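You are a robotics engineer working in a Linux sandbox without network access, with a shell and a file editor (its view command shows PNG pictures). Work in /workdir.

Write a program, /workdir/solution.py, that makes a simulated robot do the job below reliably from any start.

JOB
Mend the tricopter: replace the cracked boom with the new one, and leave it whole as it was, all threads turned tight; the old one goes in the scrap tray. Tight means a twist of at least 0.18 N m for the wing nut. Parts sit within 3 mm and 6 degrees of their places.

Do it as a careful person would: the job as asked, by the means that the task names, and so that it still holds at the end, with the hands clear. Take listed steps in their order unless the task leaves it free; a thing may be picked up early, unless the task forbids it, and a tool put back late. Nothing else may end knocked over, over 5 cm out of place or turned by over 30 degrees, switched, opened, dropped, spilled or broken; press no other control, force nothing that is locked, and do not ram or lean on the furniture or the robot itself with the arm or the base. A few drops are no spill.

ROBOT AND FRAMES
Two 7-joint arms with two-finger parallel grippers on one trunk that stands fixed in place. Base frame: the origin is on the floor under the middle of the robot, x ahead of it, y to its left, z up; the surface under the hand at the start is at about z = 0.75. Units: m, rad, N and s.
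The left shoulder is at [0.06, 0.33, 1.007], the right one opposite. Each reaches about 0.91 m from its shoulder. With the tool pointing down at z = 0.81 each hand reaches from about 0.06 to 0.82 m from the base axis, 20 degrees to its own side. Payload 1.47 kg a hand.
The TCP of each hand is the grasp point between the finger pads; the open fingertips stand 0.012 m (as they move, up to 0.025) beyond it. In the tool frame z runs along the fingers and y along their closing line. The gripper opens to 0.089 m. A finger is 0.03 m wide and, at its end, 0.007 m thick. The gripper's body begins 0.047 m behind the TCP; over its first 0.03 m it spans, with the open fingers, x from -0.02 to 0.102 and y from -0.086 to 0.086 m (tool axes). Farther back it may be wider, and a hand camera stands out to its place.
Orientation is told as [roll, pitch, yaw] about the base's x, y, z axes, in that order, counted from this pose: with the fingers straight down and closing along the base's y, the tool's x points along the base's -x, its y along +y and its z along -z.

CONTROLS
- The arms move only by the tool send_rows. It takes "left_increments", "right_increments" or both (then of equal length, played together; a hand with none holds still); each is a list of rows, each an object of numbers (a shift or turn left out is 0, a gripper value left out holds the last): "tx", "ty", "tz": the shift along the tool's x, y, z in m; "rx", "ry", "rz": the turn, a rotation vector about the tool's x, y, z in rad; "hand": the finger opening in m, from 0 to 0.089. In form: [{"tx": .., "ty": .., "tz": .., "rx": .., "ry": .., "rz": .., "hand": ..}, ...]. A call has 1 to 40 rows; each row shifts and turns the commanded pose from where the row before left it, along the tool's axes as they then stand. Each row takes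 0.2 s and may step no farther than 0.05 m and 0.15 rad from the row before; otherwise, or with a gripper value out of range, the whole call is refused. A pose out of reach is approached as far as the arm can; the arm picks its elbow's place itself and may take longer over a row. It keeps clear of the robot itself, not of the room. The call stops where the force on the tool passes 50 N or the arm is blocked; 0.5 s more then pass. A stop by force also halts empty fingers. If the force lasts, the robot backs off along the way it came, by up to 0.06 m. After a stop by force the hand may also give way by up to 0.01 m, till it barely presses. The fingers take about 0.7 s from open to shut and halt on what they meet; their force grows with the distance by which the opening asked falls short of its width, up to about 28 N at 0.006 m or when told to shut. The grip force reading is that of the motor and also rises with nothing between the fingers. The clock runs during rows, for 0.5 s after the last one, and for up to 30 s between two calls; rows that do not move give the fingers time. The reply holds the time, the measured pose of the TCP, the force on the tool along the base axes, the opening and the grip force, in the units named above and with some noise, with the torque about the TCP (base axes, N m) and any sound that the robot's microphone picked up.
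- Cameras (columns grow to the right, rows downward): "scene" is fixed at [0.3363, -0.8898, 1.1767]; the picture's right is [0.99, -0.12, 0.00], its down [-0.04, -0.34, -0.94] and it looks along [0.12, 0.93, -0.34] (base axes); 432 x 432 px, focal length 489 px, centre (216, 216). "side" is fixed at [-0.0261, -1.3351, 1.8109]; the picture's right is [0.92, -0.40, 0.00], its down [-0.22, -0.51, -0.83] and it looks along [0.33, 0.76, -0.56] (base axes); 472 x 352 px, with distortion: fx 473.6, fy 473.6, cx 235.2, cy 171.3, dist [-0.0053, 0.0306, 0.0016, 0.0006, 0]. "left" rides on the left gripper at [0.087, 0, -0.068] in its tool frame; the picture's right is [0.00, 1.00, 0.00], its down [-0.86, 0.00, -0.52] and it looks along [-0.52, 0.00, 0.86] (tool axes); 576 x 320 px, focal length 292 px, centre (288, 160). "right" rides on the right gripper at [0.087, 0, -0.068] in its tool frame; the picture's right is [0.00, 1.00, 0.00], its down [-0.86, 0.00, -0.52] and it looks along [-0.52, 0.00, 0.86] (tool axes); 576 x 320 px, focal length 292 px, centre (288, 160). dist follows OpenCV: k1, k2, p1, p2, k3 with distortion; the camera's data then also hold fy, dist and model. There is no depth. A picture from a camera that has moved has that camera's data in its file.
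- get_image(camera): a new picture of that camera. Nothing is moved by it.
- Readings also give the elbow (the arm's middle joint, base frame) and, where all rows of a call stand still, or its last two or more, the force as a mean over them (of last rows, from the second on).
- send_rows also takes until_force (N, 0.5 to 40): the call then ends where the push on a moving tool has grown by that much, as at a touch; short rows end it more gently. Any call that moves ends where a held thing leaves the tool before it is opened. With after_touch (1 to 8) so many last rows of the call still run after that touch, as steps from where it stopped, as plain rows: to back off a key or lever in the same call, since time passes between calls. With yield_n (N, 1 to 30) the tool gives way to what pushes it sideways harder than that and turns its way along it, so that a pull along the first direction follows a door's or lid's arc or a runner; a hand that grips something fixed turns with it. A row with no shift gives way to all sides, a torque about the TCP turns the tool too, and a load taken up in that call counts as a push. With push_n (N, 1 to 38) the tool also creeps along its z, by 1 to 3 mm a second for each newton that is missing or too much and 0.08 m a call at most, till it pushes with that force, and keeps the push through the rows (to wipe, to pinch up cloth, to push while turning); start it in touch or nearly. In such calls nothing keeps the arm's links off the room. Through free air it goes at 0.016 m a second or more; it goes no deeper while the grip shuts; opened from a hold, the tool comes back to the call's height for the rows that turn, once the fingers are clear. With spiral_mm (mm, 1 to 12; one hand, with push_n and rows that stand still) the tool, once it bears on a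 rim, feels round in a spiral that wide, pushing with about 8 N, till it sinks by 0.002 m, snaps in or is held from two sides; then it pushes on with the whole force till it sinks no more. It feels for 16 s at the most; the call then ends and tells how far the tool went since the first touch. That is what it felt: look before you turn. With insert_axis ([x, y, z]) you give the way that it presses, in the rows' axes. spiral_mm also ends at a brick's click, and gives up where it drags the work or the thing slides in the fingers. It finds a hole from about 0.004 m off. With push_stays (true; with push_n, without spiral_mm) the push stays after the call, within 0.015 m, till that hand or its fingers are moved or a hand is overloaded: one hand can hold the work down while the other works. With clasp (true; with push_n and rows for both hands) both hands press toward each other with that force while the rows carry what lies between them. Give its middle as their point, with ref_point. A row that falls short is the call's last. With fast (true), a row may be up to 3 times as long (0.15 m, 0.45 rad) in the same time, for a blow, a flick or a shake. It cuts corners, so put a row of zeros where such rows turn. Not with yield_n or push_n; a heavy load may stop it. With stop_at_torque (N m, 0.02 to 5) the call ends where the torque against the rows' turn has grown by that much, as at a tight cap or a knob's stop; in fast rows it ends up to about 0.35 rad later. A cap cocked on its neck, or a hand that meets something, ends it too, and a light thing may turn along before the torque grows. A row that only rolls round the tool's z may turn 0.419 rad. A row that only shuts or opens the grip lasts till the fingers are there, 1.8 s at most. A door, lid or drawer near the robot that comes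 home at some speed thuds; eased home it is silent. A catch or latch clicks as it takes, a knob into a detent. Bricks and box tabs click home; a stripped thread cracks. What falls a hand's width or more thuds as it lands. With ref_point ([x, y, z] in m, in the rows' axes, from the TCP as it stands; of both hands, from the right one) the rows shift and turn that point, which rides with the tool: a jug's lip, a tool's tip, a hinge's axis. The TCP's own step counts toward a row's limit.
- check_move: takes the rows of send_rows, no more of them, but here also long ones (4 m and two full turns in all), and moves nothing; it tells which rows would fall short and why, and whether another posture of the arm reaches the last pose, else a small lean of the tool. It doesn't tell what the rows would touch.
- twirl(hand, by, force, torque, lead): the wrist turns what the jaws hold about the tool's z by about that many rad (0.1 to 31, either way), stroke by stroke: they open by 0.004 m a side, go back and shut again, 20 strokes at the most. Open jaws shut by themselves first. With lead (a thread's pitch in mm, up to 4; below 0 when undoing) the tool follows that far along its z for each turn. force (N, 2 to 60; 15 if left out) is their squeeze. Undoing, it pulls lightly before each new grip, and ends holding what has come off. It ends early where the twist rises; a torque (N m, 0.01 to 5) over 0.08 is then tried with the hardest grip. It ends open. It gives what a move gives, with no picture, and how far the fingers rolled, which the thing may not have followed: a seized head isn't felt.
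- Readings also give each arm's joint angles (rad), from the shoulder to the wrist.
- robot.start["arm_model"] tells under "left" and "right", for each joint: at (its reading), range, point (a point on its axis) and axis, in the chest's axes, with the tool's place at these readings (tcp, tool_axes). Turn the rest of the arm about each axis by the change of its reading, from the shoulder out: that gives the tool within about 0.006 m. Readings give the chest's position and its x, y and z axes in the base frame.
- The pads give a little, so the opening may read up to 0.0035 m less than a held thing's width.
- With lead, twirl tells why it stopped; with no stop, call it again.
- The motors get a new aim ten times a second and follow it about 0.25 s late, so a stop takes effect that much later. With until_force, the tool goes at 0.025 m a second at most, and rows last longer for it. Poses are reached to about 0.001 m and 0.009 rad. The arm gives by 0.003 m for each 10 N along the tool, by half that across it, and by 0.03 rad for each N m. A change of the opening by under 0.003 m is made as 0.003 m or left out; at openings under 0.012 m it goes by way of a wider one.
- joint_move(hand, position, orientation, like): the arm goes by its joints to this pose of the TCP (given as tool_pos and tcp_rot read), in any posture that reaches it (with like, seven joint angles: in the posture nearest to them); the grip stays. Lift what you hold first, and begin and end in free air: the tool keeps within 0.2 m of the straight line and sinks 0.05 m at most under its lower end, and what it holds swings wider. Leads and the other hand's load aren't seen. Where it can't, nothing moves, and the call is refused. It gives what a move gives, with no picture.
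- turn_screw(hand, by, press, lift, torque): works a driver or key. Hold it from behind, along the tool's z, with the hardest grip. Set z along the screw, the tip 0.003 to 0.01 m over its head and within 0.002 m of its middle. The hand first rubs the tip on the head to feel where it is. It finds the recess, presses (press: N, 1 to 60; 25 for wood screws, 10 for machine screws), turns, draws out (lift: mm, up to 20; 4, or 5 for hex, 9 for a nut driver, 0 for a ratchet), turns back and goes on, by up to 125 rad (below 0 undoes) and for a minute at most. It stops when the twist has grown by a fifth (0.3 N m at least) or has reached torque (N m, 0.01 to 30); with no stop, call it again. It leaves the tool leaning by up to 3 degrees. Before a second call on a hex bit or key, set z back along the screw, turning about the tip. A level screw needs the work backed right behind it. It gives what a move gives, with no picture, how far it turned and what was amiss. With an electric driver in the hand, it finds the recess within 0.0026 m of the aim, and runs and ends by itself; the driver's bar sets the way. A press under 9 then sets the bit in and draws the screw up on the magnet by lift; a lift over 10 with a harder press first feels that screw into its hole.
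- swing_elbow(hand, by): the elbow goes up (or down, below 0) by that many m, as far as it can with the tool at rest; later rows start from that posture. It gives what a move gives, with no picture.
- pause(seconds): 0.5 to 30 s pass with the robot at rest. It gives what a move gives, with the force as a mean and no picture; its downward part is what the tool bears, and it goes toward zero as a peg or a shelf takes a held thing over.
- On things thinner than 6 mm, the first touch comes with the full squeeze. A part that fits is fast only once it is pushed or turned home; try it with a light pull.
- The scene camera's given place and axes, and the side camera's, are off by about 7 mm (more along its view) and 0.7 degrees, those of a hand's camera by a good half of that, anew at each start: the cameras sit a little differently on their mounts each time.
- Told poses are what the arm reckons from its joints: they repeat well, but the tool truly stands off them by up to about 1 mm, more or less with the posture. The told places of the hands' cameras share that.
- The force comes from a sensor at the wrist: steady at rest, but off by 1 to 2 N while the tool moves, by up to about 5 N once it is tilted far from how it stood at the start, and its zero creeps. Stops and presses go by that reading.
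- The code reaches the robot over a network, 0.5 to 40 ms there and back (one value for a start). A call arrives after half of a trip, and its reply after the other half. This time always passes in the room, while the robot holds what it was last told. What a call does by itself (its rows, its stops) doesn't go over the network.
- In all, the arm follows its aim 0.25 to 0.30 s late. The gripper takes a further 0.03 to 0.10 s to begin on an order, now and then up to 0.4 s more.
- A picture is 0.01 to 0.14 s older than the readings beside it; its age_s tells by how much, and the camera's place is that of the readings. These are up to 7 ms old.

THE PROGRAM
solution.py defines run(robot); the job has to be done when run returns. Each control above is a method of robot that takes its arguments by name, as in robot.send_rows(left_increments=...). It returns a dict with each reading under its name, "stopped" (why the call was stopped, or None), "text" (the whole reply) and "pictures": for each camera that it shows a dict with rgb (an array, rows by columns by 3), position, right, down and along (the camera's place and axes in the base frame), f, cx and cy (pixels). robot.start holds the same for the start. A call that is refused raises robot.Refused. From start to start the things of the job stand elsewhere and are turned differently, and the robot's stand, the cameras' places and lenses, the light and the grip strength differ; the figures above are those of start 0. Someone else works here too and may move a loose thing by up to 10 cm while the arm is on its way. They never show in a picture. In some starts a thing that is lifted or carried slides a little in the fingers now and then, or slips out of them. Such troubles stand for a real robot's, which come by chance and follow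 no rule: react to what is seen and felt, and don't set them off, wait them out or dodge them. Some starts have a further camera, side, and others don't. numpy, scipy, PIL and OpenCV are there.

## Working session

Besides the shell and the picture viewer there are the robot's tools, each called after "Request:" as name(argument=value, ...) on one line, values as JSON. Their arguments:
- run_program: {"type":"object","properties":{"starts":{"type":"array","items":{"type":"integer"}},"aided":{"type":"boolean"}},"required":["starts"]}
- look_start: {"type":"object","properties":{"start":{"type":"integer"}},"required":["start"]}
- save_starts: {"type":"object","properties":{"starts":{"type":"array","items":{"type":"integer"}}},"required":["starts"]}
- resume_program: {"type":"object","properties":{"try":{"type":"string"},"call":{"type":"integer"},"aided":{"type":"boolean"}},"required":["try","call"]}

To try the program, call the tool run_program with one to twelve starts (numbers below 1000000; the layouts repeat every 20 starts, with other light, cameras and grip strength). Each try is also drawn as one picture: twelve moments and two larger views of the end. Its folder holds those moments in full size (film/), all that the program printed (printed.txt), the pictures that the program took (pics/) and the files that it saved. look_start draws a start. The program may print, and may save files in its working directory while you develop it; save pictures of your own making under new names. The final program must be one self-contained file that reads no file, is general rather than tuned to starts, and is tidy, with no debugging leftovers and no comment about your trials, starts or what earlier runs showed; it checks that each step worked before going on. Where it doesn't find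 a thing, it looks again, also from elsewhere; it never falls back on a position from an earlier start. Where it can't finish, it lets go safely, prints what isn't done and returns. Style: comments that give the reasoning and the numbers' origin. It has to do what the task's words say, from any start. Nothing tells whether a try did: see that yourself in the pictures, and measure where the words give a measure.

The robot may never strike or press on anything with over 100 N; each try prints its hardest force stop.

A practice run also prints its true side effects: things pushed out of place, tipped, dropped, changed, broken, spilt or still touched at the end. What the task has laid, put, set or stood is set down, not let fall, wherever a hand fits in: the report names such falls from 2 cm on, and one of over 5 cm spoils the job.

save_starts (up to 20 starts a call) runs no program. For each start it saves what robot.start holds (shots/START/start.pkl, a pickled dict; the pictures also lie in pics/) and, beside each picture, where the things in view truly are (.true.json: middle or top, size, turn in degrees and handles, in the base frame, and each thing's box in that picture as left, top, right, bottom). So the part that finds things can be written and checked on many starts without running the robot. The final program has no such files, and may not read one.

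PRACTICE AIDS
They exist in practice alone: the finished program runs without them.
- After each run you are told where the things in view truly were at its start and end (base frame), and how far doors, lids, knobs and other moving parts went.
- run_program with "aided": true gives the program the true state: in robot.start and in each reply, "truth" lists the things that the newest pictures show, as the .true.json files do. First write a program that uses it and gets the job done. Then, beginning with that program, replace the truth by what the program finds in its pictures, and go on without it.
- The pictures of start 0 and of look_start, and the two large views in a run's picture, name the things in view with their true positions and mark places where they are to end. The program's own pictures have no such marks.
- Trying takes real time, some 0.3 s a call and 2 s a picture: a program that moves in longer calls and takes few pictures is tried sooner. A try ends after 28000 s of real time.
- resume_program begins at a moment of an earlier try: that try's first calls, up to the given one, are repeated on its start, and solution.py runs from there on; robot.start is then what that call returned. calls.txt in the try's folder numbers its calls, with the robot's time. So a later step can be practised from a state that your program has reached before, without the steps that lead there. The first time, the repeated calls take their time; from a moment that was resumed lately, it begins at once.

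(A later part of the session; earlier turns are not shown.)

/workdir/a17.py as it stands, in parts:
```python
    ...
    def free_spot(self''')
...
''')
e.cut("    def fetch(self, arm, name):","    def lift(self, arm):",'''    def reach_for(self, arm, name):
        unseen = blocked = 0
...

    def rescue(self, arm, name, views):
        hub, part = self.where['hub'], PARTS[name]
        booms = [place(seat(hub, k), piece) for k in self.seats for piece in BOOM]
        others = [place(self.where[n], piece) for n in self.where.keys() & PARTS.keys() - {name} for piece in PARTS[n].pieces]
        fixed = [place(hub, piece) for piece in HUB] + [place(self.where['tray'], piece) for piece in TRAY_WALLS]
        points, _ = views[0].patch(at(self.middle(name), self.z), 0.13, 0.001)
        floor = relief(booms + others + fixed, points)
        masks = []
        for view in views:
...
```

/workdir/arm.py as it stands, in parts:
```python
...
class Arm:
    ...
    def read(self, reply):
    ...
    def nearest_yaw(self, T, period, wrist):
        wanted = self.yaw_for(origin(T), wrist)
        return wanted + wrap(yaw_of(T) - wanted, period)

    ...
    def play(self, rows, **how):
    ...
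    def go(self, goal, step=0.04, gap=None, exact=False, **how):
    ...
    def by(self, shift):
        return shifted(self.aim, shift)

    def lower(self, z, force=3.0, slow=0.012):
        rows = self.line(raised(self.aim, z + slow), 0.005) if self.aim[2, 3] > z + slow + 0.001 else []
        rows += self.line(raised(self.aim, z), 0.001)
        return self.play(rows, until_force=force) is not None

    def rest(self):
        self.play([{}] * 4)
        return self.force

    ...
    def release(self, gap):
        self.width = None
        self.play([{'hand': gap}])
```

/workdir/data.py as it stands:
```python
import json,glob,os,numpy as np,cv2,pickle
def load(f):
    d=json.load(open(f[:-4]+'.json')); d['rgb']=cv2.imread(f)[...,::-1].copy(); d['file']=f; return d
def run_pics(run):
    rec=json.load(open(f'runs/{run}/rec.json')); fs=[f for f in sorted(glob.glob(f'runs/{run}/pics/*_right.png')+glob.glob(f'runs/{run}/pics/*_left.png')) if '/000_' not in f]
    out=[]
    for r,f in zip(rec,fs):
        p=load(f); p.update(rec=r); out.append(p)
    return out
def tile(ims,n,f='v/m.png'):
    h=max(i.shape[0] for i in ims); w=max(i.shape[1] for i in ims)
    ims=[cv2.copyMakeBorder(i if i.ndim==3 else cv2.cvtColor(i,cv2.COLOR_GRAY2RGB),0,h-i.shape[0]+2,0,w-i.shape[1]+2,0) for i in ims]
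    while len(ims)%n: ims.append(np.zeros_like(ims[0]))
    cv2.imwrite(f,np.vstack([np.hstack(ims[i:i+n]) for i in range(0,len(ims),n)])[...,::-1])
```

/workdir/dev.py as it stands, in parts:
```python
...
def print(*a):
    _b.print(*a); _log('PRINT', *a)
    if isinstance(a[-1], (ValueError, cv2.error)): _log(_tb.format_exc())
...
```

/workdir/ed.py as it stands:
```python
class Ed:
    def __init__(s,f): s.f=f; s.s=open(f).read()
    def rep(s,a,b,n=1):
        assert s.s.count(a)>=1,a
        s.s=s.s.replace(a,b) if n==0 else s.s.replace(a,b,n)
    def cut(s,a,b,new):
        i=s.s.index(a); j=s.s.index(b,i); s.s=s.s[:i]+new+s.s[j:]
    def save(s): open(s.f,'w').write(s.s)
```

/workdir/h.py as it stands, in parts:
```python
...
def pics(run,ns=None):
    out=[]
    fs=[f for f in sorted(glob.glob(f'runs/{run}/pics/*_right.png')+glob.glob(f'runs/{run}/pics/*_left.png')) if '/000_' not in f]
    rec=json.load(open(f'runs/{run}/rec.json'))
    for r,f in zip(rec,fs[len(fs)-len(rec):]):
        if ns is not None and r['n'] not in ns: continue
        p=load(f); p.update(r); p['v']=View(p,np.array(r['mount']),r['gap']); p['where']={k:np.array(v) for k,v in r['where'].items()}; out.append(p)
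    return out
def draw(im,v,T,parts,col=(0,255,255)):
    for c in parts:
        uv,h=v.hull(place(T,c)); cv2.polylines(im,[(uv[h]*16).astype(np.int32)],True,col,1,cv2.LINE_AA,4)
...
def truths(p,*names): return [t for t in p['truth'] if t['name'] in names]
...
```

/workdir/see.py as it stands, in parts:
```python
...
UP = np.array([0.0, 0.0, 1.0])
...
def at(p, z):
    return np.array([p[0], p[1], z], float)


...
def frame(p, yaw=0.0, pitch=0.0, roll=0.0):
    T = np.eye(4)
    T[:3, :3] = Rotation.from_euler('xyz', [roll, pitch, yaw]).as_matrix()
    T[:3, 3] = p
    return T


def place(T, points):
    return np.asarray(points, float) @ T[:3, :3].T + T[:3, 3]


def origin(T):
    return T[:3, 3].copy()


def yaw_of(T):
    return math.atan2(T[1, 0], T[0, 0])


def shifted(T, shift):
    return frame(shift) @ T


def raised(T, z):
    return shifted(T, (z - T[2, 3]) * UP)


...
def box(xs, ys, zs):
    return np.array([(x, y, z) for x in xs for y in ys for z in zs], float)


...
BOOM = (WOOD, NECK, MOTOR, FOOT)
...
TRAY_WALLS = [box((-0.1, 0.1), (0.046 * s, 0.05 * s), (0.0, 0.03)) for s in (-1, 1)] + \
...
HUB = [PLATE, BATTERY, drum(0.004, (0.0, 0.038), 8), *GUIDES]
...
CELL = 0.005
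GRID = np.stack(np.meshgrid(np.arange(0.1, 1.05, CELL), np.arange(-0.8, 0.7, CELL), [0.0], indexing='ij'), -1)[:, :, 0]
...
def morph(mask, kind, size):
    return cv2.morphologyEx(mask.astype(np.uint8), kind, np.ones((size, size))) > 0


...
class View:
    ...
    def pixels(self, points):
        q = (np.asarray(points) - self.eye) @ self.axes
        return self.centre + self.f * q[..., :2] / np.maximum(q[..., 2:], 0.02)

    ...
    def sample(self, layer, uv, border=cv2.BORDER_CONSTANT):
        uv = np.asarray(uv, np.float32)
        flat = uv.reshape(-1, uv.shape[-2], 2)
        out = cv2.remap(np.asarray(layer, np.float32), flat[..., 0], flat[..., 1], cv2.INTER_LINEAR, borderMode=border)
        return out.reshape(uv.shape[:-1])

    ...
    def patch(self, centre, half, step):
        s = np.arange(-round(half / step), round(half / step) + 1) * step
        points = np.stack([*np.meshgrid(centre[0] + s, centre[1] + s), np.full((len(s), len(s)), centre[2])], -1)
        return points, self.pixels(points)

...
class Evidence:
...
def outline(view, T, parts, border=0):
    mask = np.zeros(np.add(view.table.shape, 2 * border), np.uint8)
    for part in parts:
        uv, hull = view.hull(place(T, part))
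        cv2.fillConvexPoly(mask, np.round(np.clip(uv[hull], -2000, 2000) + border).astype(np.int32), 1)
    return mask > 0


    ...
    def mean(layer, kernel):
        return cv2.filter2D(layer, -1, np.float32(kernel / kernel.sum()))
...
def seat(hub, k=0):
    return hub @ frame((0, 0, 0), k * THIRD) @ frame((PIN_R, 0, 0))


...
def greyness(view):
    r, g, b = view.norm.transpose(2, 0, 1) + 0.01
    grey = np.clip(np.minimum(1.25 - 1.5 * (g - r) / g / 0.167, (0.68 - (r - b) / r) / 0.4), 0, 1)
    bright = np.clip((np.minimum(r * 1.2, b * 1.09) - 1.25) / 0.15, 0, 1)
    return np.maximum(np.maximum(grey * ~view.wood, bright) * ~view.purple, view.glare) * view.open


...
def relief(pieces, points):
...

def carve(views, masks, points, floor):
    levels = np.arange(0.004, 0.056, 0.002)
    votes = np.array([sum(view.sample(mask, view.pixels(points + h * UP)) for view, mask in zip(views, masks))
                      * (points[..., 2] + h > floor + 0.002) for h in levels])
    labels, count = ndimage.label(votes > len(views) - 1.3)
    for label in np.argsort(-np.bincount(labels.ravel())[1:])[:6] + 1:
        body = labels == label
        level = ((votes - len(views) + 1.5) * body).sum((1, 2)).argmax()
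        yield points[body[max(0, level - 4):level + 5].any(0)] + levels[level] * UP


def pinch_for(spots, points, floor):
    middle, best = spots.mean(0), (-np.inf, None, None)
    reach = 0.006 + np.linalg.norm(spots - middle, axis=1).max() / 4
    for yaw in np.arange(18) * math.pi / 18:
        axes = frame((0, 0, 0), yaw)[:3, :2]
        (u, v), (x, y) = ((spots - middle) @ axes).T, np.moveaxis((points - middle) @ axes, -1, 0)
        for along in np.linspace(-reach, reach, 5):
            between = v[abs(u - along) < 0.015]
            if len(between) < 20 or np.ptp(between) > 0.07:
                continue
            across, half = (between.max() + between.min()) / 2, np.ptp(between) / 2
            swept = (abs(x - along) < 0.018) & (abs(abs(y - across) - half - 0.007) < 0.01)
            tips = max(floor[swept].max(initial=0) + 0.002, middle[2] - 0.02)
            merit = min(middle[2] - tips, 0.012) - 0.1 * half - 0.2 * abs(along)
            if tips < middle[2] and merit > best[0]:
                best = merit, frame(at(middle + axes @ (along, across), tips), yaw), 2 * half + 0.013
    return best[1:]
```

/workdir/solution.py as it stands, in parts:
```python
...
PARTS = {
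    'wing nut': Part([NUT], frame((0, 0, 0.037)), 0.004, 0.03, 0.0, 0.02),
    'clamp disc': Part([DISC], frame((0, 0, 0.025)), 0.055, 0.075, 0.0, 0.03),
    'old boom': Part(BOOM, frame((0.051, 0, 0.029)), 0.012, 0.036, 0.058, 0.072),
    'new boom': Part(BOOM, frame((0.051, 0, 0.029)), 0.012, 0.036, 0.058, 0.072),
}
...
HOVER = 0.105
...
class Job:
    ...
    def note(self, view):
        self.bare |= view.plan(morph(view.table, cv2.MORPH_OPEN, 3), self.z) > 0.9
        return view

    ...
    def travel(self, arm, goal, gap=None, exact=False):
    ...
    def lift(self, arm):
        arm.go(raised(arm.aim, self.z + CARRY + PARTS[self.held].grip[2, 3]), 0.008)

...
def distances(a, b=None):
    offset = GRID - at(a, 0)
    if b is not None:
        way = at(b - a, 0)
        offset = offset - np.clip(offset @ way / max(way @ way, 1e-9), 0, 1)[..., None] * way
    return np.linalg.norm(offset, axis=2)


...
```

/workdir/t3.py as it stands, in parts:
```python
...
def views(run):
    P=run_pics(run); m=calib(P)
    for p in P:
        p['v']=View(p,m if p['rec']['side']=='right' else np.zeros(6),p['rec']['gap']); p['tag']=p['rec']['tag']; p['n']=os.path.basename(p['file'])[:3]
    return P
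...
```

```bash
cd /workdir && cat > e7.py <<'EOF'
from ed import Ed
e=Ed('see.py')
e.cut("def carve(views","def pinch_for","""def carve(views, masks, points, floor):
    space = points + np.arange(0.003, 0.065, 0.002)[:, None, None, None] * UP
    votes = sum(view.sample(mask, view.pixels(space)) for view, mask in zip(views, masks)) * (space[..., 2] > floor + 0.002)
    labels, _ = ndimage.label(votes > len(views) - 1.3)
    for label in np.argsort(-np.bincount(labels.ravel())[1:])[:6] + 1:
        body = labels == label
        sure = body & (votes > len(views) - 0.5)
        yield space[sure if sure.sum() > 0.15 * body.sum() else body]


""")
e.cut("def pinch_for","    return best[1:]","""def pinch_for(spots, points, floor):
    middle, best = spots.mean(0), (-np.inf, None, None)
    reach = 0.006 + np.linalg.norm(spots - middle, axis=1).max() / 4
    for yaw in np.arange(18) * math.pi / 18:
        axes = frame((0, 0, 0), yaw)[:3, :2]
        (u, v), (x, y) = ((spots - middle) @ axes).T, np.moveaxis((points - middle) @ axes, -1, 0)
        for along in np.linspace(-reach, reach, 5):
            between = abs(u - along) < 0.015
            if between.sum() < 20 or np.ptp(v[between]) > 0.07:
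                continue
            across, half, height = (v[between].max() + v[between].min()) / 2, np.ptp(v[between]) / 2, spots[between, 2].mean()
            swept = (abs(x - along) < 0.018) & (abs(abs(y - across) - half - 0.007) < 0.01)
            tips = max(floor[swept].max(initial=0) + 0.002, height - 0.014)
            merit = min(height - tips, 0.008) - 0.3 * half - 0.1 * abs(along)
            if tips < height and merit > best[0]:
                best = merit, frame(at(middle + axes @ (along, across), tips), yaw), 2 * half + 0.013
""")
e.save()
e=Ed('job.py')
e.cut("    def rescue(self, arm, name, views):","    def lift(self, arm):","""    def locate_askew(self, name, views):
        hub, part = self.where['hub'], PARTS[name]
        booms = [place(seat(hub, k), piece) for k in self.seats for piece in BOOM]
        others = [place(self.where[n], piece) for n in self.where.keys() & PARTS.keys() - {name} for piece in PARTS[n].pieces]
        fixed = [place(hub, piece) for piece in HUB] + [place(self.where['tray'], piece) for piece in TRAY_WALLS]
        points, _ = views[0].patch(at(self.middle(name), self.z), 0.13, 0.001)
        floor = relief(booms + others + fixed, points)
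        masks = []
        for view in views:
            if name == 'wing nut':
                mask = (greyness(view) > 0.6) & (view.norm[..., 1] > 0.62)
            else:
                mask = view.orange if name == 'clamp disc' else morph(view.timber, cv2.MORPH_CLOSE, 17)
            masks.append(mask & view.open & ~morph(outline(view, np.eye(4), booms), cv2.MORPH_DILATE, 3))
        for spots in carve(views, masks, points, floor):
            middle = spots.mean(0)
            size = np.linalg.norm(spots - middle, axis=1).max() / part.radius
            if 0.3 < size < 1.3 and self.bare[abs(distances(middle) - 0.09) < CELL].mean() > 0.35:
                tips, opening = pinch_for(spots, points, floor)
                if tips is not None:
                    return tips, opening
        return None, None

    def rescue(self, arm, name, views):
        tips, opening = self.locate_askew(name, views)
        if tips is None:
            return False
        part, here = PARTS[name], origin(tips)
        p = self.free_spot([arm], part.radius + 0.04, distances(here), name)
        goal = frame(here + 0.025 * UP, arm.nearest_yaw(tips, math.pi, 0.0))
        self.travel(arm, raised(goal, self.z + HOVER), opening, exact=True)
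        unloaded = arm.rest()
        arm.lower(goal[2, 3], 4.0, 0.0)
        self.where[name] = frame(at(here, self.z), yaw_of(goal)) @ frame((-part.middle, 0, 0))
        arm.play([{'hand': 0.0}])
        arm.go(arm.by(0.008 * UP), 0.002)
        if arm.gap > 0.002 and arm.rest()[2] > unloaded[2] - 1.8:
            arm.width, self.held = arm.gap, name
            arm.go(raised(arm.aim, self.z + HOVER + 0.015), 0.005)
            self.travel(arm, frame(at(p, arm.aim[2, 3]), yaw_of(goal)))
            arm.lower(self.z + 0.025, 5.0, 0.04)
            self.where[name] = shifted(self.where[name], at(p - here, 0))
        else:
            arm.go(arm.by(-0.008 * UP), 0.002)
        arm.release(opening)
        self.held = None
        return True

""")
e.save()
EOF
python3 e7.py; cat > a24.py <<'EOF'
exec(open('h.py').read())
def mkjob(run,n,seats):
    P=pics(run); j=Job.__new__(Job); r=[p for p in P if p['n']<=n][-1]; j.where=r['where']; j.z=r['z']; j.seats=seats; j.bare=np.zeros(GRID.shape[:2],bool)
    for p in P:
        if p['n']<=n: j.note(p['v'])
    A=[p for p in P if p['n']<=n and p['tag'].endswith('around')]
    return j,A[-4:]
_pf=pinch_for
def pinch_for(s,*a):
    global SP; SP=s; return _pf(s,*a)
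ims=[]
for run,n,name,seats in eval(sys.argv[1]):
    j,A=mkjob(run,n,seats); t0=time.time(); SP=None
    j.where[name]=A[0]['where'][name]
    tips,op=j.locate_askew(name,[p['v'] for p in A])
    tn={'old boom':'cracked boom','new boom':'boom'}.get(name,name)
    print(run,[p['n'] for p in A],name,None if tips is None else (origin(tips),round(math.degrees(yaw_of(tips))),round(op,3),SP.mean(0)),[(t['centre'],t['yaw']) for t in truths(A[-1],tn)][:1],round(time.time()-t0,1))
    for p in A[:3]:
        im=p['rgb'].copy(); v=p['v']
        if SP is not None:
            for u in v.pixels(SP[::7]).astype(int): cv2.circle(im,tuple(u),0,(0,0,255))
        if tips is not None: draw(im,v,tips,[box((-0.015,0.015),(s*op/2,s*(op/2+0.007)),(0,)) for s in (-1,1)])
        ims.append(label(im,f"{run} {p['n']}"))
tile(ims,3)
EOF
grep -E "pic.*around" runs/034_start{0,5,8,11,4}/log.txt | awk '{print $1,$2}' | sed 's/runs.034_//; s/.log.txt//' | awk '{printf "%s ", $1}' | cut -c1-900; echo; python3 a24.py "[('034_start10',147,'old boom',{1,2}),('034_start10',193,'old boom',{1,2}),('034_start5',162,'old boom',{1,2}),('034_start8',135,'clamp disc',{0,1,2})]"
```

```text
start0:155 start0:158 start0:161 start0:168 start0:175 start0:182 start0:189 start0:196 start0:203 start0:210 start0:219 start0:226 start0:233 start0:240 start0:247 start0:254 start0:261 start0:268 start0:277 start0:284 start0:297 start0:304 start0:311 start0:318 start0:325 start5:152 start5:155 start5:158 start5:161 start5:177 start5:180 start5:183 start8:130 start8:133 start8:136 start8:139 start8:157 start8:357 start8:360 start8:363 start8:366 start11:107 start11:110 start11:113 start11:116 start11:133 start11:134 start11:135 start11:177 start4:255 start4:258 start4:261 start4:264 

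034_start10 [138, 141, 144, 147] old boom (array([0.5772, 0.0152, 0.7637]), 30, np.float64(0.035), array([0.5696, 0.0116, 0.7754])) [([0.595, 0.034, 0.785], -153.0)] 0.5
034_start10 [184, 187, 190, 193] old boom (array([0.5673, 0.0141, 0.7615]), 10, np.float64(0.043), array([0.5675, 0.0131, 0.7753])) [([0.591, 0.036, 0.784], -150.0)] 0.4
034_start5 [152, 155, 158, 161] old boom (array([0.5164, 0.004 , 0.7676]), 90, np.float64(0.027), array([0.5162, 0.004 , 0.7802])) [([0.527, -0.034, 0.775], -92.0)] 0.4
034_start8 [130, 133] clamp disc None [([0.623, -0.11, 0.76], -120.0)] 0.2
```

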